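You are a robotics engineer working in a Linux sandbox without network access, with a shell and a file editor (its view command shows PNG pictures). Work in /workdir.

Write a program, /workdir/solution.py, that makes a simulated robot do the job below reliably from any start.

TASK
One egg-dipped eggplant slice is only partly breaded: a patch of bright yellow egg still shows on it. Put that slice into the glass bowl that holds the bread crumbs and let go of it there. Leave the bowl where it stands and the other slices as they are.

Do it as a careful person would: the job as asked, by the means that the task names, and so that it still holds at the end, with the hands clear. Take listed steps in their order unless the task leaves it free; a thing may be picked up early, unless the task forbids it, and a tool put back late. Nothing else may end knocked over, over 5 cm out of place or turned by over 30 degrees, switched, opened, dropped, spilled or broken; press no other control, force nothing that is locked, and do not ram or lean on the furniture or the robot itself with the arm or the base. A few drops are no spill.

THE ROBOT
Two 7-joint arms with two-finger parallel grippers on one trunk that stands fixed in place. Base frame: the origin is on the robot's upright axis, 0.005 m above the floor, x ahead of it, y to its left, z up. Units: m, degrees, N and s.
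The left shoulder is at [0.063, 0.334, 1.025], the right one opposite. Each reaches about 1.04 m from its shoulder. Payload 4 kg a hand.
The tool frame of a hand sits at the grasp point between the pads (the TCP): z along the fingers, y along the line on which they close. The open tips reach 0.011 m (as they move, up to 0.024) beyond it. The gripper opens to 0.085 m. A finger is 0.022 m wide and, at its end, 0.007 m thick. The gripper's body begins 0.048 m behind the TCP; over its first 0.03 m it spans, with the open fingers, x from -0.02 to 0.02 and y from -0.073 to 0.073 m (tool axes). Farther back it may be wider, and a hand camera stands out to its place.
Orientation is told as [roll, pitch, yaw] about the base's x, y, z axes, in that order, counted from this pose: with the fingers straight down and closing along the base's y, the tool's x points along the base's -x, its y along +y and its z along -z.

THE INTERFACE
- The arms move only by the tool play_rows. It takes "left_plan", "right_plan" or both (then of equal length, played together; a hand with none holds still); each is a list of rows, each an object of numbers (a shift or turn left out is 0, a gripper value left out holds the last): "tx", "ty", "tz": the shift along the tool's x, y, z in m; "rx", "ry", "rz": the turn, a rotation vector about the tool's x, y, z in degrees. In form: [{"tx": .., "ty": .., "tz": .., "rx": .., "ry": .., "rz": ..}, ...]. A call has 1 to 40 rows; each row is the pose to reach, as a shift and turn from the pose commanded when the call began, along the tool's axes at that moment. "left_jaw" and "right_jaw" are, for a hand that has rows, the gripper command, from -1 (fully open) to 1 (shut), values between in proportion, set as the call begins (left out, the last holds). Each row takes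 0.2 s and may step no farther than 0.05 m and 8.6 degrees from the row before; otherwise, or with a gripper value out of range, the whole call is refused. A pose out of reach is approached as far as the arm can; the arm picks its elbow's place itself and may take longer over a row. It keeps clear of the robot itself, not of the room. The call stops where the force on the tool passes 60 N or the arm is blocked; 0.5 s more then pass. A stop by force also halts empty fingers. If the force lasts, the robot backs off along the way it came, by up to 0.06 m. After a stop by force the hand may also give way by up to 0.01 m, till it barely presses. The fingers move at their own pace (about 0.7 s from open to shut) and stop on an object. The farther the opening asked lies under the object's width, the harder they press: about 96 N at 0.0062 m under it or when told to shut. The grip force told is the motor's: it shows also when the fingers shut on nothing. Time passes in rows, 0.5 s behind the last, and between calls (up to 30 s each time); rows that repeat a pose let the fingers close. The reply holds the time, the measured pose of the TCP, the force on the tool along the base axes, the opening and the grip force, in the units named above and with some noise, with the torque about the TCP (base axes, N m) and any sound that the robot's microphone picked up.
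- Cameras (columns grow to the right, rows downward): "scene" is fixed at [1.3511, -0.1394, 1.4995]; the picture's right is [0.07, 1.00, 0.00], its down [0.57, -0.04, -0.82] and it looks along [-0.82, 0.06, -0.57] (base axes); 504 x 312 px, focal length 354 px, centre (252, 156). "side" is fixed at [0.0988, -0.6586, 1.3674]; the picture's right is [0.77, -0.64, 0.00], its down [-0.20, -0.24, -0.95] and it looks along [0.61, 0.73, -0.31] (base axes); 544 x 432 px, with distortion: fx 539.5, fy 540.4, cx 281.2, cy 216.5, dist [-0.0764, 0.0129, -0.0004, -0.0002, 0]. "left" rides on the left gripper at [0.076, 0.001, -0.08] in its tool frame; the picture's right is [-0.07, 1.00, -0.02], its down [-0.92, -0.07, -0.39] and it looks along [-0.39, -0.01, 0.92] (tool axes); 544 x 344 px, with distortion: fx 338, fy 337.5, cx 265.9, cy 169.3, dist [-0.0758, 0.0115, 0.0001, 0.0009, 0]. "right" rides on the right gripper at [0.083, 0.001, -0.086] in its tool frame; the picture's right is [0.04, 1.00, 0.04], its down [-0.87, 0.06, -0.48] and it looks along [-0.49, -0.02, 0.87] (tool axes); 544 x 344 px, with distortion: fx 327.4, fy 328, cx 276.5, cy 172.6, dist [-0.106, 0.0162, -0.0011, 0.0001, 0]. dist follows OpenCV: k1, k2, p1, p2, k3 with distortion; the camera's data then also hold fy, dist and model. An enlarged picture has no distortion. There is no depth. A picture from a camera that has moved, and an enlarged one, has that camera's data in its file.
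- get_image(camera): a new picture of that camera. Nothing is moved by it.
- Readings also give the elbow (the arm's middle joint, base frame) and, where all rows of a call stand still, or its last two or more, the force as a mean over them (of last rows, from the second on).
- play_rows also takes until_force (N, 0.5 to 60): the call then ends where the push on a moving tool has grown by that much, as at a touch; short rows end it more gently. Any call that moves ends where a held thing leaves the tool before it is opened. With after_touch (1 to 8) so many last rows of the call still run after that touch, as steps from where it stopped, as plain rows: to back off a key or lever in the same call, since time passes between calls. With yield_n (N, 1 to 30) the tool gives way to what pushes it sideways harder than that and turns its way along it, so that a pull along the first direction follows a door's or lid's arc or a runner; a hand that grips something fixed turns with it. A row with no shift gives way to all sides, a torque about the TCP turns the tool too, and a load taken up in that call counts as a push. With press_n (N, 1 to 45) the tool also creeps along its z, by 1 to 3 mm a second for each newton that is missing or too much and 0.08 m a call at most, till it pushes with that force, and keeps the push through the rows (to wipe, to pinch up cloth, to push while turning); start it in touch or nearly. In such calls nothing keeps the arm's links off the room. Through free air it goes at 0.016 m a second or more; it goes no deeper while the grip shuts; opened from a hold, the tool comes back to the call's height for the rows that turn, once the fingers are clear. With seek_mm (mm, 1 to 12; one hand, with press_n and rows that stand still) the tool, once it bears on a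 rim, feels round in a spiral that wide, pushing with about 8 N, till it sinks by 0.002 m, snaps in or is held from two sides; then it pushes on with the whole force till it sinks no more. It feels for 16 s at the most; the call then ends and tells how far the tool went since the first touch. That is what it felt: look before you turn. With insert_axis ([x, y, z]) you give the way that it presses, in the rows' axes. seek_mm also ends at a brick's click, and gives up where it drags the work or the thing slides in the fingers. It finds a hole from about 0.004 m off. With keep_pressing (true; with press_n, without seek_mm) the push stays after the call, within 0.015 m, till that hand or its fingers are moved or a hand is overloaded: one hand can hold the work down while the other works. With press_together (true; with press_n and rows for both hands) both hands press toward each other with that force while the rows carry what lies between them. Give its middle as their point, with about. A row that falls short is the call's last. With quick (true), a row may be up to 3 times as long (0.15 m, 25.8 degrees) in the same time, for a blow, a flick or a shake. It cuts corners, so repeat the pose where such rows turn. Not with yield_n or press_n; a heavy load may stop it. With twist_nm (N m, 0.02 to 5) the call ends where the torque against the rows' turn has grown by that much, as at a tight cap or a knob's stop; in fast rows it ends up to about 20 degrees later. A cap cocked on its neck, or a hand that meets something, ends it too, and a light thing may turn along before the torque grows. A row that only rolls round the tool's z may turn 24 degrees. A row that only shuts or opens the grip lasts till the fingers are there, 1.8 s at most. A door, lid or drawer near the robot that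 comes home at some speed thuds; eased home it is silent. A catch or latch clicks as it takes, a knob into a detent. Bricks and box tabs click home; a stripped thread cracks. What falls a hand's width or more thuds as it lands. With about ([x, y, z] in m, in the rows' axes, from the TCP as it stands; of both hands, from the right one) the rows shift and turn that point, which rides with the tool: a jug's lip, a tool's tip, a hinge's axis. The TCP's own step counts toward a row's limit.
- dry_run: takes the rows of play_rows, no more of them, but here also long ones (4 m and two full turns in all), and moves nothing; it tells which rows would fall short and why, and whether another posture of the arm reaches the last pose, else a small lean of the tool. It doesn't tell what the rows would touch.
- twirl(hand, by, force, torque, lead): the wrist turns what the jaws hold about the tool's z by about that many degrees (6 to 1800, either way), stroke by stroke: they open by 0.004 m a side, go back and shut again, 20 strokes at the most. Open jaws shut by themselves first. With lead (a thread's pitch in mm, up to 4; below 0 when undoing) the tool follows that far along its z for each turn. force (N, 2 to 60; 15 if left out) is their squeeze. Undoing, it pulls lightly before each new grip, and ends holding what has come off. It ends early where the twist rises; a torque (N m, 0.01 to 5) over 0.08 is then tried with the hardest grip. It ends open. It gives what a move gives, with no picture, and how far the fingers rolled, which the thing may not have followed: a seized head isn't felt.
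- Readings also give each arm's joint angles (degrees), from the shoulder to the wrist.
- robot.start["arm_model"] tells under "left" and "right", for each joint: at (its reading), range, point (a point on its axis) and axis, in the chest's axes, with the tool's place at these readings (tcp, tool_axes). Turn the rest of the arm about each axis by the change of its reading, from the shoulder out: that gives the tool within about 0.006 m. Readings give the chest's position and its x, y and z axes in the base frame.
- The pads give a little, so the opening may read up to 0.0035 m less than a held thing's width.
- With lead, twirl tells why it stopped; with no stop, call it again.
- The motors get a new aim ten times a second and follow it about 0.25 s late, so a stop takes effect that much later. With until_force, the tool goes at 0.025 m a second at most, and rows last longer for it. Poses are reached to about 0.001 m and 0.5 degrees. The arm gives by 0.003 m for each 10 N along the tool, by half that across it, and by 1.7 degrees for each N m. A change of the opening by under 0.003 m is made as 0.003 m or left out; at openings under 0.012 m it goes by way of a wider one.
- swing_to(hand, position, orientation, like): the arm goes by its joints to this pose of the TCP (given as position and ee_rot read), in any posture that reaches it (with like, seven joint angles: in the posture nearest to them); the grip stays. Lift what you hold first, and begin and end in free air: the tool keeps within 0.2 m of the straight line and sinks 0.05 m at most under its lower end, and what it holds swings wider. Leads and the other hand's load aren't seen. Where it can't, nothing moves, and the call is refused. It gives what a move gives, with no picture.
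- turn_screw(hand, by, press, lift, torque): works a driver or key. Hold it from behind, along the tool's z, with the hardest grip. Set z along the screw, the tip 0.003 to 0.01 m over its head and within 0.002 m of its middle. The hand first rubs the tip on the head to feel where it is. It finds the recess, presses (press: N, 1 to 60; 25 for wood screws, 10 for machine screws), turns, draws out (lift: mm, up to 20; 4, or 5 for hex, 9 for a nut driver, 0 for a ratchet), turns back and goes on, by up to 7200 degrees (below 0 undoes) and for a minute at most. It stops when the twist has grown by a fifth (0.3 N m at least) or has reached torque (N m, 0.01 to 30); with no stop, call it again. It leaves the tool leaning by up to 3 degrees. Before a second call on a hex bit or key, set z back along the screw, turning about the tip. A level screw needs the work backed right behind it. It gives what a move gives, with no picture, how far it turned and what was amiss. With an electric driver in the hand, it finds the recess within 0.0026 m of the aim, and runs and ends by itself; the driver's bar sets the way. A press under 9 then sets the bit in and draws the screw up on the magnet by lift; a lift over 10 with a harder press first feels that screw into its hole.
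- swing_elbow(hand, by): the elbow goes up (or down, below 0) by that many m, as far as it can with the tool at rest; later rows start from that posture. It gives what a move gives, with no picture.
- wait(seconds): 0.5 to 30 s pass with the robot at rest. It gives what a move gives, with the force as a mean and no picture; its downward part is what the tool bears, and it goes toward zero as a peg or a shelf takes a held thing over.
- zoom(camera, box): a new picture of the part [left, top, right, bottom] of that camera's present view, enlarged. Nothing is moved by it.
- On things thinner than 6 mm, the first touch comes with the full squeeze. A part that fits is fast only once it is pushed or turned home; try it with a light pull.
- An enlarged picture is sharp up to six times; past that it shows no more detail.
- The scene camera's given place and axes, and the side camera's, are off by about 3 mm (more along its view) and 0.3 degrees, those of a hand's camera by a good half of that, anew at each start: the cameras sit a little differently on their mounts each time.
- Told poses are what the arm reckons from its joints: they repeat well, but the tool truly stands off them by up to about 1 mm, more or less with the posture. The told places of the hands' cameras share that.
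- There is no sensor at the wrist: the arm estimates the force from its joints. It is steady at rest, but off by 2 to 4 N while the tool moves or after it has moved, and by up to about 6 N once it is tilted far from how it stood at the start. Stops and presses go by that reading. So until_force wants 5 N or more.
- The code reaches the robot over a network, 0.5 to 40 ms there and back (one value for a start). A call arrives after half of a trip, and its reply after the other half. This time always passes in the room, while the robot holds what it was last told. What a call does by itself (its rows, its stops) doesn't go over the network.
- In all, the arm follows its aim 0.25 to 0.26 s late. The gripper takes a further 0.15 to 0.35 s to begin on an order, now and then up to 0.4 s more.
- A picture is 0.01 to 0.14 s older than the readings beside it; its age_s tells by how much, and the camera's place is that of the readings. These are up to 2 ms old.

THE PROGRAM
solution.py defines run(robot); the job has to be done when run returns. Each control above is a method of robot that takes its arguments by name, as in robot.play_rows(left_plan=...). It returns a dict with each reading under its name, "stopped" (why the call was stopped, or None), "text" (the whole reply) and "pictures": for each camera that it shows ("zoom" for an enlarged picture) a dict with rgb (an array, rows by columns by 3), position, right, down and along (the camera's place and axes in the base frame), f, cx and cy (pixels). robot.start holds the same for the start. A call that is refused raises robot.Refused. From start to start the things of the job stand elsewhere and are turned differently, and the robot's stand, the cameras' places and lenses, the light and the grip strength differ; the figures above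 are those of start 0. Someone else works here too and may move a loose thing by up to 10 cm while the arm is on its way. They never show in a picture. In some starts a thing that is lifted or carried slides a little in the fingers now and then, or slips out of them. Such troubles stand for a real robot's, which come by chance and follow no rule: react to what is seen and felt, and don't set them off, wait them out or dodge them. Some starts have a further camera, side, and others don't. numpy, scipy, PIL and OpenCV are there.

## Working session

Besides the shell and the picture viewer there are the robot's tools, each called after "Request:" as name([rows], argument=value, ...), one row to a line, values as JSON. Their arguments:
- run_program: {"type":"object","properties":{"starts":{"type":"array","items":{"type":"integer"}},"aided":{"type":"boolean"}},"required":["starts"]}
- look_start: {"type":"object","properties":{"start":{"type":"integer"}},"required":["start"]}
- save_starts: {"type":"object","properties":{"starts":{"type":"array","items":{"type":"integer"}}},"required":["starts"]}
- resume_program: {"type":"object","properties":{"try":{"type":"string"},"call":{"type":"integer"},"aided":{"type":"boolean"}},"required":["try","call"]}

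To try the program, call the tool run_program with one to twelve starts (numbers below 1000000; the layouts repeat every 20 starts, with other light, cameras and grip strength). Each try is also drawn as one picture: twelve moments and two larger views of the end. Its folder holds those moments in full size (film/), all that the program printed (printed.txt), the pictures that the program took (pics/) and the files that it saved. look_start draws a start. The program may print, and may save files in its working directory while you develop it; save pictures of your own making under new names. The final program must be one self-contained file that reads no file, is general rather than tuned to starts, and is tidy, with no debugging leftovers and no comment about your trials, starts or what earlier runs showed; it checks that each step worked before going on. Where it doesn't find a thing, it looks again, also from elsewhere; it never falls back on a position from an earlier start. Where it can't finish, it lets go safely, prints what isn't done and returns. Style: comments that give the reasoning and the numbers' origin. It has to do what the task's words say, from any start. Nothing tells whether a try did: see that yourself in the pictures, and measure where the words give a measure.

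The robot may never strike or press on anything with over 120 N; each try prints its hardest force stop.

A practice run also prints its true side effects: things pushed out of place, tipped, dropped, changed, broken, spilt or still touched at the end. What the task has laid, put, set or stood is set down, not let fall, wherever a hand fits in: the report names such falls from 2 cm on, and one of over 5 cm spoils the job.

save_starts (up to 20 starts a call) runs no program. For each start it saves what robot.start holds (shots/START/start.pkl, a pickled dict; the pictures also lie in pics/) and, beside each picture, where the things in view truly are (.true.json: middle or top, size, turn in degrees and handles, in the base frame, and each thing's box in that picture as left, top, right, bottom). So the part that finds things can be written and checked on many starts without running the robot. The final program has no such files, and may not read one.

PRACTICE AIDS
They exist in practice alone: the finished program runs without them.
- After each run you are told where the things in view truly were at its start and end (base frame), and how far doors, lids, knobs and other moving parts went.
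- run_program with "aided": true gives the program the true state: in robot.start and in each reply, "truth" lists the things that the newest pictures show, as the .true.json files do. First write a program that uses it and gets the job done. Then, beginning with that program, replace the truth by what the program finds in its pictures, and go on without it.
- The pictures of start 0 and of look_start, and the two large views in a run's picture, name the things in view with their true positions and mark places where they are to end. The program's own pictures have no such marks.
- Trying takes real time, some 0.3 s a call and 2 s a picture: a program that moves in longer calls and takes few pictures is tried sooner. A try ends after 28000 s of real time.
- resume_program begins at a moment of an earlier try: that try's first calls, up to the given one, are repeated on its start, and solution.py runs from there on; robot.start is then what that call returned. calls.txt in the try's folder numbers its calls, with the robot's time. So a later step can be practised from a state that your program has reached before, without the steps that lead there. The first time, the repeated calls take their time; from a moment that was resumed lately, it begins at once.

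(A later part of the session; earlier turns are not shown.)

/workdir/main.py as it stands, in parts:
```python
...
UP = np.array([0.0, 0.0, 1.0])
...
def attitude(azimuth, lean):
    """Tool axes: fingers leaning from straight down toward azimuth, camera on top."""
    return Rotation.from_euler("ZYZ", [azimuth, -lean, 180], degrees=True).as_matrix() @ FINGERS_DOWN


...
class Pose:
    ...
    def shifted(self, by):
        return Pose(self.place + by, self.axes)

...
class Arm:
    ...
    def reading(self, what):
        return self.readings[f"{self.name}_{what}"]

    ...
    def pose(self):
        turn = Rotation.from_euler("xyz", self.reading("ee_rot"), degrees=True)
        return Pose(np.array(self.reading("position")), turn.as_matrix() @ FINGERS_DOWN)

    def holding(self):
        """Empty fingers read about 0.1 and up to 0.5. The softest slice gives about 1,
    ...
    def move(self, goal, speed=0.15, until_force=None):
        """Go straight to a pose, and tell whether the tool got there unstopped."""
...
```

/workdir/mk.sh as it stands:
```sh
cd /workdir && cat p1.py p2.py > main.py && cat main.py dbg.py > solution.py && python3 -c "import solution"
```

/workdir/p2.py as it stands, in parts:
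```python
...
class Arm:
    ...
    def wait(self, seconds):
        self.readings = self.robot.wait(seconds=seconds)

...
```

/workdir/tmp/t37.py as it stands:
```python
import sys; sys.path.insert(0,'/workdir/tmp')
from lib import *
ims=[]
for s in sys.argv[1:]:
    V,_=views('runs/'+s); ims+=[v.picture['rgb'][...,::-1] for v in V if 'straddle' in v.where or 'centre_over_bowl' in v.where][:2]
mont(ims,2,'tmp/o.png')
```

```bash
cd /workdir && cat > tmp/t42.py <<'EOF'
import sys,pickle,numpy as np
L=pickle.load(open('runs/'+sys.argv[1]+'/log.pkl','rb')); h=sys.argv[2]
for i,(n,kw,r,w) in enumerate(L):
    if int(sys.argv[3])<=i<=int(sys.argv[4]):
        if 'time' in r: print(i,'%.1f'%r['time'],'/'.join(w[-2:]),'ask %.1f'%((1-kw[h+'_jaw'])*42.5) if h+'_jaw' in kw else '',np.round(r[h+'_position'],4).tolist(),'Fz',r[h+'_force'][2],'w %.1f g %.1f'%(1000*r[h+'_grip_width'],r[h+'_finger_force']),(r['stopped'] or '')[:60], len(kw.get(h+'_plan',[])))
        else: print(i,n)
EOF
python3 tmp/t42.py 025_start2341 right 14 33; python3 tmp/t37.py 025_start2341
```

```text
14 40.0 straddle/move  [0.8561, -0.0591, 0.942] Fz -0.3 w 85.3 g 0.5 stopped in row 10 (right hand): the force on the tool change 19
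15 41.5 straddle/move  [0.8559, -0.059, 0.942] Fz -0.6 w 85.3 g 0.6 stopped in row 5 (right hand): the force on the tool changed 14
16 42.7 straddle/move  [0.8524, -0.0578, 0.9479] Fz -0.4 w 85.3 g 0.0  3
17 44.2 grip/set_opening ask 66.8 [0.8526, -0.0575, 0.9491] Fz 1.9 w 65.5 g 2.2  3
18 45.2 jaws_settle/wait  [0.8526, -0.0575, 0.9491] Fz 2.2 w 65.5 g 2.2  0
19 46.2 jaws_settle/wait  [0.8526, -0.0575, 0.9491] Fz 2.2 w 65.5 g 2.0  0
20 47.7 grip/set_opening ask 85.0 [0.8521, -0.0576, 0.9479] Fz 0.3 w 85.3 g 0.1  3
21 49.4 grip/set_opening ask 66.8 [0.8522, -0.0573, 0.9493] Fz 2.5 w 64.7 g 2.5  3
22 50.4 jaws_settle/wait  [0.8522, -0.0574, 0.9493] Fz 2.5 w 64.7 g 2.5  0
23 51.4 jaws_settle/wait  [0.8522, -0.0574, 0.9493] Fz 2.5 w 64.7 g 2.6  0
24 52.9 grip/set_opening ask 85.0 [0.852, -0.0572, 0.9481] Fz 0.7 w 85.3 g 0.1  3
25 54.6 grip/set_opening ask 66.8 [0.8523, -0.057, 0.9498] Fz 3.3 w 64.7 g 2.3  3
26 55.6 jaws_settle/wait  [0.8523, -0.057, 0.9498] Fz 3.3 w 64.7 g 1.8  0
27 56.6 jaws_settle/wait  [0.8523, -0.057, 0.9498] Fz 3.2 w 64.7 g 3.0  0
28 58.4 carry_to/move  [0.8524, -0.0576, 1.0054] Fz 0.5 w 64.7 g 2.1  6
29 60.5 carry_to/move  [0.8259, -0.2383, 1.0068] Fz -0.6 w 67.9 g 1.0 stopped in row 9 (right hand): the held thing left the tool; 9
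30 61.5 carry_to/move  [0.8261, -0.2383, 1.0067] Fz -0.6 w 67.6 g 0.0  2
31 62.5 holding/wait  [0.8261, -0.2384, 1.0067] Fz -0.7 w 67.6 g 0.1  0
32 63.5 holding/wait  [0.8261, -0.2384, 1.0067] Fz -0.5 w 67.6 g 0.7  0
33 64.5 holding/wait  [0.8261, -0.2383, 1.0068] Fz -0.3 w 67.6 g 0.1  0
```

```bash
cd /workdir && sed -n 26,31p runs/025_start2341/calls.txt | cut -c1-120; cat > solution.py <<'EOF'
import numpy as np
from scipy.spatial.transform import Rotation
def run(robot):
    r=robot.start
    R=Rotation.from_euler('xyz',r['right_ee_rot'],degrees=True).as_matrix()@np.diag([-1.,1,-1])
    def show(r):
        p=robot.get_image(camera='right')
        t=[t for t in p['truth'] if t['name'].startswith('egg-dipped')]
        print('%.1f'%r['time'],'w %.1f g %.1f'%(1000*r['right_grip_width'],r['right_finger_force']),t and ((1000*(np.array(t[0]['centre'])-r['right_position'])).round().tolist(),t[0]['tilt'],t[0]['yaw']),'!' if r['stopped'] else '')
    def go(d,n):
        s=np.array(d)@R
        return robot.play_rows(right_plan=[dict(zip(('tx','ty','tz'),(s*(k+1)/n).tolist())) for k in range(n)])
    show(r)
    for k in range(3): show(go((0,0,.019),2))
    for k in range(6): show(robot.wait(seconds=.5))
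    for k in range(6): show(go((0,.02,0),1))
EOF
```

```text
26 55.6 s wait
27 56.6 s wait
28 58.4 s play_rows
29 60.5 s play_rows
30 61.5 s play_rows
31 62.5 s wait
```

Request:
resume_program(try="025_start2341", call=27, aided=true)

```text
start 2341: the program ran to its end; ended at 72 s after 31 calls; force stops 0; side effects: dipped slice is still touched; picture: runs/026_start2341/film.png
truly, at the start (base frame, m): egg-dipped eggplant slice middle [0.856, -0.057, 0.931], turned 62.0 degrees; crumb bowl top [0.813, -0.231, 0.911], turned 176.0 degrees
truly, at the end (base frame, m): egg-dipped eggplant slice middle [0.853, -0.004, 0.984], turned 62.0 degrees; crumb bowl top [0.813, -0.231, 0.911], turned 176.0 degrees; raw eggplant slice middle [0.968, -0.072, 0.93], turned 0.0 degrees; wooden cutting board middle [1.026, -0.009, 0.916], turned -8.0 degrees; glass crumb bowl middle [0.813, -0.231, 0.941], turned 176.0 degrees; far cart drawer middle [0.947, -0.041, 0.769], slid to 0.0 (shut 0.0, open 0.28); breaded eggplant slice middle [0.906, 0.238, 0.916], turned -6.0 degrees; breaded eggplant slice middle [0.987, 0.224, 0.915], turned -7.0 degrees; glass egg bowl middle [1.027, -0.225, 0.941], turned -5.0 degrees; garlic powder jar middle [1.116, -0.147, 0.972], turned -1.0 degrees; brown jar cap middle [1.116, -0.147, 1.033], turned -1.0 degrees; breaded eggplant slice middle [1.068, 0.21, 0.916], turned -7.0 degrees; blue canister lid middle [1.164, -0.025, 0.931], turned -8.0 degrees; foil-lined baking pan middle [1.044, 0.27, 0.921], turned -9.0 degrees; breaded eggplant slice middle [0.931, 0.33, 0.915], turned -7.0 degrees; breaded eggplant slice middle [1.02, 0.318, 0.915], turned -6.0 degrees
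truly, parts that move: far cart drawer slides from 0 (shut) to 280 (open) mm: 0 at the start, 0 to 0 on the way, 0 at the end
56.6 w 64.7 g 2.3 ([7.0, -1.0, -18.0], 0, 61.0) 
57.6 w 64.7 g 1.9 ([6.0, -1.0, -19.0], 0, 61.0) 
58.5 w 64.7 g 1.7 ([6.0, -1.0, -19.0], 0, 61.0) 
59.4 w 64.7 g 2.5 ([6.0, -1.0, -19.0], 0, 61.0) 
60.4 w 64.7 g 1.9 ([6.0, -1.0, -18.0], 0, 61.0) 
61.4 w 64.7 g 1.2 ([6.0, -1.0, -18.0], 0, 61.0) 
62.4 w 64.7 g 1.4 ([6.0, -1.0, -18.0], 0, 61.0) 
63.5 w 64.7 g 2.0 ([6.0, -1.0, -18.0], 0, 61.0) 
64.5 w 64.7 g 1.2 ([6.0, -1.0, -18.0], 0, 61.0) 
65.5 w 64.7 g 1.9 ([6.0, -1.0, -18.0], 0, 61.0) 
66.3 w 64.7 g 2.3 ([7.0, -1.0, -19.0], 0, 61.0) 
67.4 w 64.7 g 1.9 ([6.0, -1.0, -18.0], 0, 62.0) 
68.9 w 64.7 g 1.4 ([6.0, -1.0, -19.0], 1, 62.0) 
69.9 w 64.7 g 1.9 ([6.0, -1.0, -18.0], 1, 62.0) 
70.9 w 64.7 g 1.5 ([6.0, -1.0, -18.0], 1, 62.0) 
72.0 w 64.7 g 1.2 ([7.0, -1.0, -19.0], 1, 62.0)
```

```bash
cd /workdir && python3 - <<'EOF'
s=open('solution.py').read()
i=s.index("    for k in range(3): show(go")
open('solution.py','w').write(s[:i]+"    show(go((0,0,.057),6))\n    for k in range(12): show(go((-0.0025,-.016,0),2))\n    for k in range(2): show(robot.wait(seconds=.5))\n")
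EOF
```

```text
(no output)
```

Request:
resume_program(try="025_start2341", call=27, aided=true)

```text
start 2341: the program ran to its end; ended at 72 s after 31 calls; force stops 0; side effects: dipped slice is still touched; picture: runs/027_start2341/film.png
truly, at the start (base frame, m): egg-dipped eggplant slice middle [0.856, -0.057, 0.931], turned 62.0 degrees; crumb bowl top [0.813, -0.231, 0.911], turned 176.0 degrees
truly, at the end (base frame, m): egg-dipped eggplant slice middle [0.829, -0.25, 0.987], turned 61.0 degrees; glass crumb bowl middle [0.813, -0.231, 0.941], turned 176.0 degrees; pepper mill middle [0.953, -0.405, 0.996], turned 67.0 degrees; glass egg bowl middle [1.027, -0.225, 0.941], turned -5.0 degrees; raw eggplant slice middle [0.968, -0.072, 0.93], turned 0.0 degrees; raw eggplant slice middle [0.847, -0.525, 0.942], turned 95.0 degrees; raw eggplant slice middle [0.851, -0.522, 0.93], turned 45.0 degrees; raw eggplant slice middle [0.849, -0.524, 0.918], turned -5.0 degrees; white slice plate middle [0.849, -0.524, 0.916], turned -5.0 degrees; brown jar cap middle [1.116, -0.147, 1.033], turned -1.0 degrees; garlic powder jar middle [1.116, -0.147, 0.972], turned -1.0 degrees; wooden cutting board middle [1.026, -0.009, 0.916], turned -8.0 degrees; far cart drawer middle [0.947, -0.041, 0.769], slid to 0.0 (shut 0.0, open 0.28); bread crumb canister middle [1.183, -0.214, 0.992], turned 28.0 degrees; eggplant stem end middle [0.974, -0.621, 0.932], turned 24.0 degrees; blue canister lid middle [1.164, -0.025, 0.931], turned -8.0 degrees
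truly, parts that move: far cart drawer slides from 0 (shut) to 280 (open) mm: 0 at the start, 0 to 0 on the way, 0 at the end
56.6 w 64.7 g 2.3 ([7.0, -1.0, -18.0], 0, 61.0) 
58.4 w 64.7 g 1.1 ([6.0, -1.0, -18.0], 0, 61.0) 
59.5 w 64.7 g 2.0 ([6.0, -1.0, -18.0], 0, 61.0) 
60.4 w 64.7 g 1.8 ([6.0, -1.0, -18.0], 0, 61.0) 
61.3 w 64.7 g 1.4 ([6.0, -1.0, -18.0], 0, 61.0) 
62.2 w 64.7 g 1.7 ([6.0, -1.0, -18.0], 0, 61.0) 
63.1 w 64.7 g 1.5 ([7.0, -1.0, -18.0], 0, 61.0) 
64.1 w 64.7 g 2.0 ([7.0, -1.0, -18.0], 0, 61.0) 
65.0 w 64.7 g 1.6 ([7.0, -1.0, -18.0], 0, 61.0) 
65.9 w 64.7 g 1.5 ([6.0, -1.0, -18.0], 0, 61.0) 
66.8 w 64.7 g 1.8 ([6.0, -1.0, -19.0], 0, 61.0) 
67.8 w 64.7 g 1.6 ([7.0, -1.0, -18.0], 0, 61.0) 
68.8 w 64.7 g 1.6 ([7.0, -1.0, -18.0], 0, 61.0) 
69.8 w 64.7 g 2.1 ([6.0, -1.0, -18.0], 0, 61.0) 
70.8 w 64.7 g 1.7 ([7.0, -1.0, -18.0], 0, 61.0) 
71.8 w 64.7 g 1.7 ([7.0, -1.0, -18.0], 0, 61.0)
```

```bash
cd /workdir && cat main.py > solution.py && cat >> solution.py <<'EOF'

def run(robot):
    arm=Arm.__new__(Arm); arm.robot,arm.name,arm.readings=robot,'right',robot.start; arm.commanded=arm.pose
    A=arm.pose.shifted(0.057*UP); B=Pose(np.array([0.8255,-0.236,1.0068]),attitude(7,42))
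    arm.move(A,0.06)
    for v in (0.04,0.04,0.06,0.06,0.08,0.08,0.1,0.1,0.12,0.12,0.16,0.16):
        out=[]
        for g in (B,A):
            arm.move(g,v); out.append('w %.1f g %.1f %s'%(1000*arm.reading('grip_width'),arm.reading('finger_force'),'!' if arm.readings['stopped'] else ''))
        t=[t for t in robot.get_image(camera='right')['truth'] if t['name'].startswith('egg-dipped')]
        print(v,*out,t and ((1000*(np.array(t[0]['centre'])-arm.pose.place)).round().tolist(),t[0]['tilt']))
        if not arm.holding(): break
EOF
```

```text
(no output)
```

Request:
resume_program(try="025_start2341", call=27, aided=true)

```text
start 2341: the program ran to its end; ended at 67 s after 7 calls; force stops 0; side effects: dipped slice was dropped, not set down; egg-dipped eggplant slice was let fall 5 cm into its place; picture: runs/028_start2341/film.png
truly, at the start (base frame, m): egg-dipped eggplant slice middle [0.856, -0.057, 0.931], turned 62.0 degrees; crumb bowl top [0.813, -0.231, 0.911], turned 176.0 degrees
truly, at the end (base frame, m): egg-dipped eggplant slice middle [0.871, -0.118, 0.926], turned -130.0 degrees; crumb bowl top [0.813, -0.231, 0.911], turned 176.0 degrees; raw eggplant slice middle [0.968, -0.072, 0.93], turned 0.0 degrees; wooden cutting board middle [1.026, -0.009, 0.916], turned -8.0 degrees; glass crumb bowl middle [0.813, -0.231, 0.941], turned 176.0 degrees; glass egg bowl middle [1.027, -0.225, 0.941], turned -5.0 degrees; far cart drawer middle [0.947, -0.041, 0.769], slid to 0.0 (shut 0.0, open 0.28); brown jar cap middle [1.116, -0.147, 1.033], turned -1.0 degrees; garlic powder jar middle [1.116, -0.147, 0.972], turned -1.0 degrees; breaded eggplant slice middle [0.906, 0.238, 0.916], turned -6.0 degrees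; blue canister lid middle [1.164, -0.025, 0.931], turned -8.0 degrees; breaded eggplant slice middle [0.987, 0.224, 0.915], turned -7.0 degrees; breaded eggplant slice middle [1.068, 0.21, 0.916], turned -7.0 degrees; pepper mill middle [0.953, -0.405, 0.996], turned 67.0 degrees; bread crumb canister middle [1.183, -0.214, 0.992], turned 28.0 degrees; foil-lined baking pan middle [1.044, 0.27, 0.921], turned -9.0 degrees
truly, parts that move: far cart drawer slides from 0 (shut) to 280 (open) mm: 0 at the start, 0 to 0 on the way, 0 at the end
0.04 w 67.6 g 0.1 ! w 67.6 g 0.1  ([19.0, -61.0, -80.0], 156)
```

```bash
cd /workdir && sh mk.sh && cp main.py solution.py && wc -l main.py && cat p1.py
```

```text
948 main.py
"""Put the partly breaded eggplant slice into the glass bowl of bread crumbs.

Both hand cameras look down on the worktop and find the slice (a pale disc with
a yellow patch) and the bowl (a grainy heap inside a rim). The work lies so far
out that a hand only gets there leaning forward, so it works with its camera on
top, and the arm is used that leans least in the bowl. The slice is soft: it is
taken by its edges, squeezed by a few millimetres only, and set down on the crumbs.

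Lengths are in m, angles in degrees, forces in N, places in the base frame.
"""
from dataclasses import dataclass, replace
from itertools import product

import cv2
import numpy as np
from scipy import ndimage
from scipy.spatial.transform import Rotation

UP = np.array([0.0, 0.0, 1.0])

# The hand. FINGERS_DOWN is the attitude from which orientations are counted.
FINGERS_DOWN = np.diag([-1.0, 1.0, -1.0])
FULL_OPEN = 0.085
PAD_HALF_WIDTH = 0.011

# The things' usual sizes, measured in rectified pictures. Where they are, how
# high they lie and the slice's own outline are found anew in every run.
WORKTOP = 0.92            # a kitchen worktop's usual height; only aims the search
SLICE_RADIUS = 0.039      # an oval of about 0.073 by 0.084
SLICE_THICKNESS = 0.012
HEAP_RADIUS = 0.060
RIM_RADIUS = 0.087
RIM_HEIGHT = 0.050        # over the top of the crumbs, the bowl's reference point
# Section through the glass as (radius, height over the crumbs): inside up, outside down.
GLASS = np.array([(0.059, 0.0), (0.069, 0.015), (0.076, 0.036), (0.080, 0.050),
                  (0.087, 0.050), (0.087, 0.044), (0.082, 0.036), (0.074, 0.015),
                  (0.064, 0.0), (0.045, -0.020)])


# ---------------------------------------------------------------- geometry

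def unit(v):
    return v / np.linalg.norm(v)


def heading(azimuth):
    return np.array([np.cos(np.radians(azimuth)), np.sin(np.radians(azimuth)), 0.0])


def azimuth_of(v):
    return np.degrees(np.arctan2(v[1], v[0]))


def level_distance(a, b):
    return np.linalg.norm((a - b)[..., :2], axis=-1)


def attitude(azimuth, lean):
    """Tool axes: fingers leaning from straight down toward azimuth, camera on top."""
    return Rotation.from_euler("ZYZ", [azimuth, -lean, 180], degrees=True).as_matrix() @ FINGERS_DOWN


def tip_reach(width):
    """How far the tips stand beyond the TCP: they ride on 0.057 links, from 0.011 (open) to 0.024."""
    return 0.024 - 0.0572 + np.sqrt(0.0572 ** 2 - (width / 2 - 0.006) ** 2)


def tip_corner(width):
    """The lowest point of the leaning fingers, midway between them, in tool axes."""
    return np.array([-PAD_HALF_WIDTH, 0.0, tip_reach(width)])


def hand_boxes(width):
    """The hand as boxes (x, y and z ranges in tool axes), from its data and pictures of it."""
    tip, y = tip_reach(width), width / 2
    finger = [((-0.011, 0.011), (y, y + 0.007), (tip - 0.038, tip)),                    # pad
              ((-0.008, 0.008), (y + 0.007, y + 0.013), (tip - 0.040, tip - 0.007)),    # its back
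              ((-0.014, 0.014), (y + 0.003, y + 0.018), (tip - 0.052, tip - 0.038)),    # its joint
              ((-0.014, 0.014), (y + 0.018, y + 0.031), (tip - 0.104, tip - 0.046))]    # outer link
    body = [((-0.020, 0.020), (-0.042, 0.042), (-0.102, -0.048)),
            ((-0.054, -0.031), (-0.016, 0.016), (-0.120, -0.084)),    # housing opposite the camera
            ((-0.034, 0.034), (-0.030, 0.030), (-0.160, -0.102))]
    return finger + [(x, (-b, -a), z) for x, (a, b), z in finger] + body


def hand_points(width):
    """Points 0.004 apart on the boxes' ends, sides and undersides, which can meet the bowl."""
    points = []
    for box in hand_boxes(width):
        ticks = [np.linspace(a, b, int(np.ceil((b - a) / 0.004)) + 1) for a, b in box]
        solid = np.stack(np.meshgrid(*ticks, indexing="ij"), -1)
        shell = np.ones(solid.shape[:3], bool)
        shell[1:, 1:-1, :-1] = False
        points.append(solid[shell])
    return np.concatenate(points)


def glass_distances():
    """Distance to the glass by (height + 0.1, radius), in cells of a millimetre."""
    air = np.ones((300, 300), np.uint8)
    cv2.fillPoly(air, [np.round((GLASS + (0, 0.1)) * 1000).astype(np.int32)], 0)
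    return ndimage.distance_transform_edt(air) / 1000


GLASS_DISTANCES = glass_distances()


@dataclass
class Bowl:
    middle: np.ndarray    # of the crumbs' top

    def gap(self, points):
        """The least distance of these points from the glass."""
        local = (points - self.middle) * 1000
        rows = np.clip(np.round(local[:, 2] + 100), 0, 299).astype(int)
        columns = np.clip(np.round(np.hypot(local[:, 0], local[:, 1])), 0, 299).astype(int)
        return GLASS_DISTANCES[rows, columns].min()

    def veils(self, point, view):
        """Whether, in this view, the glass comes within 0.018 of a point that lies beside the bowl."""
        sight = point + np.outer(np.arange(0, 0.12, 0.002), unit(view.eye - point))
        return level_distance(point, self.middle) > RIM_RADIUS and self.gap(sight) < 0.018

    def holds(self, point):
        return (level_distance(point, self.middle) < HEAP_RADIUS
                and abs(point[2] - self.middle[2]) < RIM_HEIGHT)


@dataclass
class Slice:
    middle: np.ndarray    # of its upper face
    axes: np.ndarray      # columns: two directions in that face, and its normal
    outline: np.ndarray   # from the middle, in those axes

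    @property
    def radius(self):
        return np.linalg.norm(self.outline, axis=1).mean()

    @property
    def edge(self):
        return self.middle + self.outline @ self.axes.T

    def resized(self, radius):
        return replace(self, outline=self.outline * radius / self.radius)


# ---------------------------------------------------------------- seeing

ANGLES = np.linspace(0, 2 * np.pi, 90, endpoint=False)
SPOKES = np.c_[np.cos(ANGLES), np.sin(ANGLES), np.zeros(len(ANGLES))]
LEVEL = np.eye(3)
PLAIN_RIM = 0.28    # a rim's strength is about 0.45, that of chance lines about 0.15


class View:
    """A picture that is read at points in space.

    Colours are kept as logarithms, so that their differences don't depend on the
    camera's brightness or colour cast.
    """

    def __init__(self, picture):
        self.picture = picture
        self.eye = np.asarray(picture["position"], float)
        self.axes = np.array([picture["right"], picture["down"], picture["along"]], float)
        self.colour = np.log(np.asarray(picture["rgb"], np.float32) + 8)
        self.free = np.ones(self.colour.shape[:2], np.uint8)

    def pixels(self, points):
        pic = self.picture
        local = (points - self.eye) @ self.axes.T
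        depth = np.maximum(local[..., 2], 0.001)
        x, y = local[..., 0] / depth, local[..., 1] / depth
        k1, k2, p1, p2, k3 = pic.get("dist", np.zeros(5))
        rr = np.minimum(x * x + y * y, 2.0)    # the lens model holds only inside the picture
        bend = 1 + rr * (k1 + rr * (k2 + rr * k3))
        u = pic["cx"] + pic["f"] * (x * bend + 2 * p1 * x * y + p2 * (rr + 2 * x * x))
        v = pic["cy"] + pic.get("fy", pic["f"]) * (y * bend + p1 * (rr + 2 * y * y) + 2 * p2 * x * y)
        return np.clip(np.stack([u, v], -1) - 0.5, -9999, 9999).astype(np.float32)

    def hide(self, corners):
        """Leave out what lies behind this convex body, and 10 px round it for the camera's error."""
        hull = cv2.convexHull(self.pixels(corners).astype(np.int32))
        cv2.fillConvexPoly(self.free, hull, 0)
        cv2.polylines(self.free, [hull], True, 0, 20)

    def sample(self, points):
        """The colours at a table of points, and which of the points are in sight."""
        at = self.pixels(points)
        return (cv2.remap(self.colour, at, None, cv2.INTER_LINEAR, borderMode=cv2.BORDER_REPLICATE),
                cv2.remap(self.free, at, None, cv2.INTER_NEAREST) > 0)

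    def at_height(self, point, z):
        """The point at height z on the line of sight through this one."""
        return self.eye + (point - self.eye) * (z - self.eye[2]) / (point[2] - self.eye[2])


def square(half, step):
    """A level square of points round the origin."""
    ticks = np.arange(-round(half / step), round(half / step) + 1) * step
    x, y = np.meshgrid(ticks, ticks)
    return np.stack([x, y, np.zeros_like(x)], -1)


def blur(image, sigma):
    return cv2.GaussianBlur(image, (0, 0), sigma)


def brightness(colour):
    """Green alone: in it, egg and breading are equally bright."""
    return np.ascontiguousarray(colour[..., 1])


def yellowness(colour):
    return (colour[..., 0] + colour[..., 1]) / 2 - colour[..., 2]


def peaks(score, count, apart):
    """Cells of the highest local maxima, best first."""
    rows, columns = np.nonzero((score == ndimage.maximum_filter(score, apart)) & (score > 0.02))
    best = np.argsort(-score[rows, columns])[:count]
    return list(zip(rows[best], columns[best]))


def edge_field(image, seen, faint):
    """Gradients as complex numbers, levelled off above `faint` so that no one edge outweighs the rest."""
    down, right = np.gradient(image)
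    gradient = right + 1j * down
    return gradient / (abs(gradient) + faint) * ndimage.binary_erosion(seen, iterations=2)


def ring_mean(field, radius, spread, order=0):
    """The field's mean on a ring round each cell; order 1 or 2 takes the radial part of its direction."""
    half = int(radius + 3 * spread)
    y, x = np.mgrid[-half:half + 1, -half:half + 1]
    ring = np.exp(-0.5 * ((np.hypot(x, y) - radius) / spread) ** 2)
    ring = ring / ring.sum() * np.exp(1j * order * np.arctan2(y, x))
    return sum(cv2.filter2D(part(field).astype(np.float32), -1, part(ring).astype(np.float32),
                            borderType=cv2.BORDER_CONSTANT) for part in (np.real, np.imag))


def best_loop(gain):
    """For gains by (spoke, radius): the best way round that changes by a cell a spoke at most."""
    total, moves = np.zeros(gain.shape[1]), []
    for row in np.tile(gain, (3, 1)):    # of three laps, the middle one closes on itself
        padded = np.pad(total, 1, constant_values=-np.inf)
        choices = np.stack([padded[:-2], padded[1:-1], padded[2:]])
        moves.append(choices.argmax(0) - 1)
        total = choices.max(0) + row
    path = [total.argmax()]
    for move in moves[:0:-1]:
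        path.append(path[-1] + move[path[-1]])
    return np.array(path[::-1][len(gain):2 * len(gain)])


def trace_disc(view, middle, axes):
    """Follow the edge of a pale disc of about the slice's size; None if there is none."""
    radii = np.arange(SLICE_RADIUS - 0.016, SLICE_RADIUS + 0.016, 0.0005)
    waves = np.column_stack([np.ones(len(ANGLES))]
                            + [wave(k * ANGLES) for k in (1, 2, 3) for wave in (np.cos, np.sin)])
    prior = np.diag([0, 0, 0, 0.3, 0.3, 2, 2])    # keeps a hidden stretch of the outline round
    spokes = np.arange(len(ANGLES))
    for _ in range(2):
        colour, seen = view.sample(middle + (SPOKES[:, None] * radii[:, None]) @ axes.T)
        smooth = ndimage.gaussian_filter(brightness(colour), (0.7, 1.5), mode=("wrap", "nearest"))
        seen = ndimage.binary_erosion(seen, np.ones((1, 5)), border_value=1)
        fall = -2 * np.gradient(smooth, axis=1) * seen    # per mm
        path = best_loop(fall / (abs(fall) + 0.08))
        sharp = fall[spokes, path] > 0.015
        if sharp.mean() < 0.45:
            return None
        fit = waves @ np.linalg.solve(waves[sharp].T @ waves[sharp] + prior,
                                      waves[sharp].T @ radii[path][sharp])
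        centroid = 2 / 3 * (fit ** 3) @ SPOKES / (fit ** 2).sum()
        middle, outline = middle + axes @ centroid, SPOKES * fit[:, None] - centroid
    disc = Slice(middle, axes, outline)
    # A slice shows an edge all round; chance loops among other things have long gaps.
    return disc if sharp.mean() > 0.82 and abs(disc.radius / SLICE_RADIUS - 1) < 0.17 else None


def egg_contrast(view, disc):
    """How much yellower a patch of this disc is than the rest; 0 unless it looks like the slice."""
    inner = np.sqrt(np.linspace(0.01, 0.8, 30))    # rings of equal area, short of the edge
    colour, seen = view.sample(disc.middle + (disc.outline[:, None] * inner[:, None]) @ disc.axes.T)
    if seen.mean() < 0.5:
        return 0.0
    yellow, bright = yellowness(colour)[seen], brightness(colour)[seen]
    plain, most = np.percentile(yellow, [25, 90])
    egg = yellow > (plain + most) / 2
    # Egg covers a third of one face and nearly two thirds of the other, and each face is evenly bright.
    if (not 0.15 < egg.mean() < 0.75 or np.ptp(np.percentile(bright, [10, 90])) > 0.35
            or abs(np.median(bright[egg]) - np.median(bright[~egg])) > 0.15):
        return 0.0
    return most - plain


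def slices_in(view, around, half, axes=LEVEL):
    """Discs of the slice's size with a yellow patch, in the plane through `around`, plainest first."""
    step = 0.002
    points = around + square(half + 0.05, step) @ axes.T
    colour, seen = view.sample(points)
    roundness = -ring_mean(edge_field(blur(brightness(colour), 1), seen, 0.04), SLICE_RADIUS / step, 2, 1)
    found = []
    for cell in peaks(roundness, 20 if half > 0.2 else 6, 15):
        disc = trace_disc(view, points[cell], axes)
        contrast = egg_contrast(view, disc) if disc else 0
        # Raw and fully breaded slices stay under 0.1; the egg patch gives about 0.45, less in glare.
        if contrast > 0.15:
            found.append((contrast * roundness[cell], disc))
    return [disc for _, disc in sorted(found, key=lambda pair: -pair[0])]


def rim_near(views, middle, within):
    """The rim's best fit to all views near a bowl's supposed middle: (middle, strength from 0 to 1)."""
    step = 0.001
    offsets = square(within + 0.1, step)
    lines = sight = 0
    for view in views:
        colour, seen = view.sample(middle + RIM_HEIGHT * UP + offsets)
        # Glass shows as thin lines, bright or dark: squaring makes both flanks of a line count.
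        lines = lines + edge_field(blur(colour.mean(-1), 1), seen, 0.013) ** 2
        sight = sight + seen
    radius = (RIM_RADIUS - 0.003) / step
    score = ring_mean(lines, radius, 2.5, 2) / np.maximum(ring_mean(sight, radius, 2.5), 0.35 * len(views))
    score[np.linalg.norm(offsets, axis=-1) > within] = -1
    best = np.unravel_index(score.argmax(), score.shape)
    return middle + offsets[best], score[best]


def heaps_in(view, around, half):
    """Places where a disc of the heap's size is grainy all over: (middle, how much so from 0 to 1)."""
    step = 0.001
    points = around + square(half + 0.06, step)
    colour, seen = view.sample(points)
    bright = brightness(colour)
    # Grains about 4 mm wide vary in every direction, wood and edges only in one.
    down, right = np.gradient(blur(bright, 1) - blur(bright, 3))
    xx, xy, yy = blur(right * right, 4), blur(right * down, 4), blur(down * down, 4)
    grain = np.maximum(0, (xx + yy) / 2 - np.hypot((xx - yy) / 2, xy))
    # Breaded slices are grainy too, but too small to fill the heap's disc without their edges.
    coarse = np.hypot(*np.gradient(blur(bright, 4)))
    crumby = seen * grain / (grain + 0.005 ** 2) / (1 + (coarse / 0.015) ** 2)
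    crumby = cv2.resize(crumby.astype(np.float32), None, fx=0.25, fy=0.25, interpolation=cv2.INTER_AREA)
    filled = np.minimum.reduce([ring_mean(crumby, radius / 0.004, 1.2) for radius in (0.015, 0.032, 0.047)])
    return [(points[4 * row, 4 * column], filled[row, column])
            for row, column in peaks(filled, 6, 15) if filled[row, column] > 0.3]


def egg_on_crumbs(view, bowl):
    """Whether a third of the slice's yellow patch (some 1600 square mm) shows on the heap."""
    offsets = square(HEAP_RADIUS, 0.001)
    colour, seen = view.sample(bowl.middle + SLICE_THICKNESS * UP + offsets)
    on_heap = seen & (np.linalg.norm(offsets, axis=-1) < HEAP_RADIUS - 0.006)
    if on_heap.sum() < 4000:
        return False
    yellow = blur(yellowness(colour), 2)
    return ndimage.binary_opening(on_heap & (yellow > np.median(yellow[on_heap]) + 0.15), iterations=4).sum() > 500


def detail(colour):
    """Speckles, grains and the egg patch's border, without the shading."""
    layers = np.dstack([brightness(colour), 0.5 * yellowness(colour)])
    return blur(layers, 1) - blur(layers, 4)


def match(first, second, middle, axes, half, slack):
    """Find the first view's square round `middle` in the second: (its place in that plane, the correlation)."""
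    pattern, seen = first.sample(middle + square(half, 0.001) @ axes.T)
    offsets = square(half + slack, 0.001) @ axes.T
    field, field_seen = second.sample(middle + offsets)
    noise = np.random.default_rng(0).normal(0, 0.02, field.shape[:2] + (2,))    # what is hidden matches nothing
    field = np.where(field_seen[..., None], detail(field), noise).astype(np.float32)
    fit = cv2.matchTemplate(field, detail(pattern) * seen[..., None], cv2.TM_CCOEFF_NORMED)
    row, column = np.unravel_index(fit.argmax(), fit.shape)
    return middle + offsets[row + len(pattern) // 2, column + len(pattern) // 2], fit[row, column]


def triangulate(first, second, middle, half, axes=LEVEL):
    """Where the textured face truly lies that the first view shows at `middle`, or None."""
    for slack in (0.05, 0.008):
        twin, fit = match(first, second, middle, axes, half, slack)
        rays = np.column_stack([unit(middle - first.eye), -unit(twin - second.eye)])
        lengths = np.linalg.lstsq(rays, second.eye - first.eye, rcond=None)[0]
        miss = second.eye - first.eye - rays @ lengths
        middle = first.eye + lengths[0] * rays[:, 0]
        # Each camera is off by about 2 mm, so true lines of sight pass within 12 mm.
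        if np.linalg.norm(miss) > 0.012 or abs(middle[2] - WORKTOP) > 0.12:
            return None
    return middle if fit > 0.3 else None


def face_axes(first, second, middle):
    """How the slice lies: level, unless a sloping plane makes two views agree clearly better."""
    sight = middle - first.eye

    def fit(tilt):
        # A level square, cast along the line of sight, takes the same pixels for every slope.
        normal = Rotation.from_rotvec([*tilt, 0], degrees=True).apply(UP)
        return match(first, second, middle, LEVEL - np.outer(sight, normal) / (sight @ normal), 0.025, 0.03)[1]

    tilt = np.zeros(2)
    for step, count in ((10, 3), (3, 2)):
        ticks = step * np.arange(-count, count + 1)
        tilt = max((tilt + (a, b) for a in ticks for b in ticks), key=fit)
    # The estimate is good to some 10 degrees; propped on the board's edge, the slice slopes by more.
    if np.linalg.norm(tilt) < 11 or fit(tilt) < fit((0, 0)) + 0.08:
        return LEVEL
    return Rotation.from_rotvec([*tilt, 0], degrees=True).as_matrix()


def partners(view, views):
    """The other views that stand far enough off to give a depth, newest first."""
    return [other for other in views[::-1] if level_distance(other.eye, view.eye) > 0.1]


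def locate_slice(views, around, half, bowl, may_slope=True):
    """The slice's place, slope and outline, from two views in which the rim's lines don't cross it."""
    pairs = [(view, other, disc.middle) for view in views for disc in slices_in(view, around, half)[:1]
             for other in partners(view, views)
             if not (bowl.veils(disc.middle, view) or bowl.veils(disc.middle, other))]
    for view, other, middle in sorted(pairs, key=lambda pair: -match(*pair, LEVEL, 0.025, 0.05)[1]):
        axes = face_axes(view, other, middle) if may_slope else LEVEL
        middle = triangulate(view, other, middle, 0.025, axes)
        if middle is None:
            continue
        twins = [twin for one in (view, other) if (twin := trace_disc(one, middle, axes))
                 and np.linalg.norm(twin.middle - middle) < 0.008]
        # Slopes and the rim's lines can match by chance: then both views have to show the outline.
        plain = axes is LEVEL and level_distance(middle, bowl.middle) > RIM_RADIUS
        if len(twins) >= (1 if plain else 2):
            return twins[0].resized(np.mean([twin.radius for twin in twins]))
    return None


def locate_bowl(views, around, half):
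    """The grainy heap over which two views agree best on a glass rim."""
    best, bowl = 0, None
    for view in views:
        for middle, graininess in heaps_in(view, around, half):
            for other in partners(view, views)[:2]:
                place = triangulate(view, other, middle, 0.033)
                if place is not None:
                    place, rim = rim_near([view, other], place, 0.025)
                    if rim > PLAIN_RIM and rim * graininess > best:
                        best, bowl = rim * graininess, Bowl(place)
    return bowl
```

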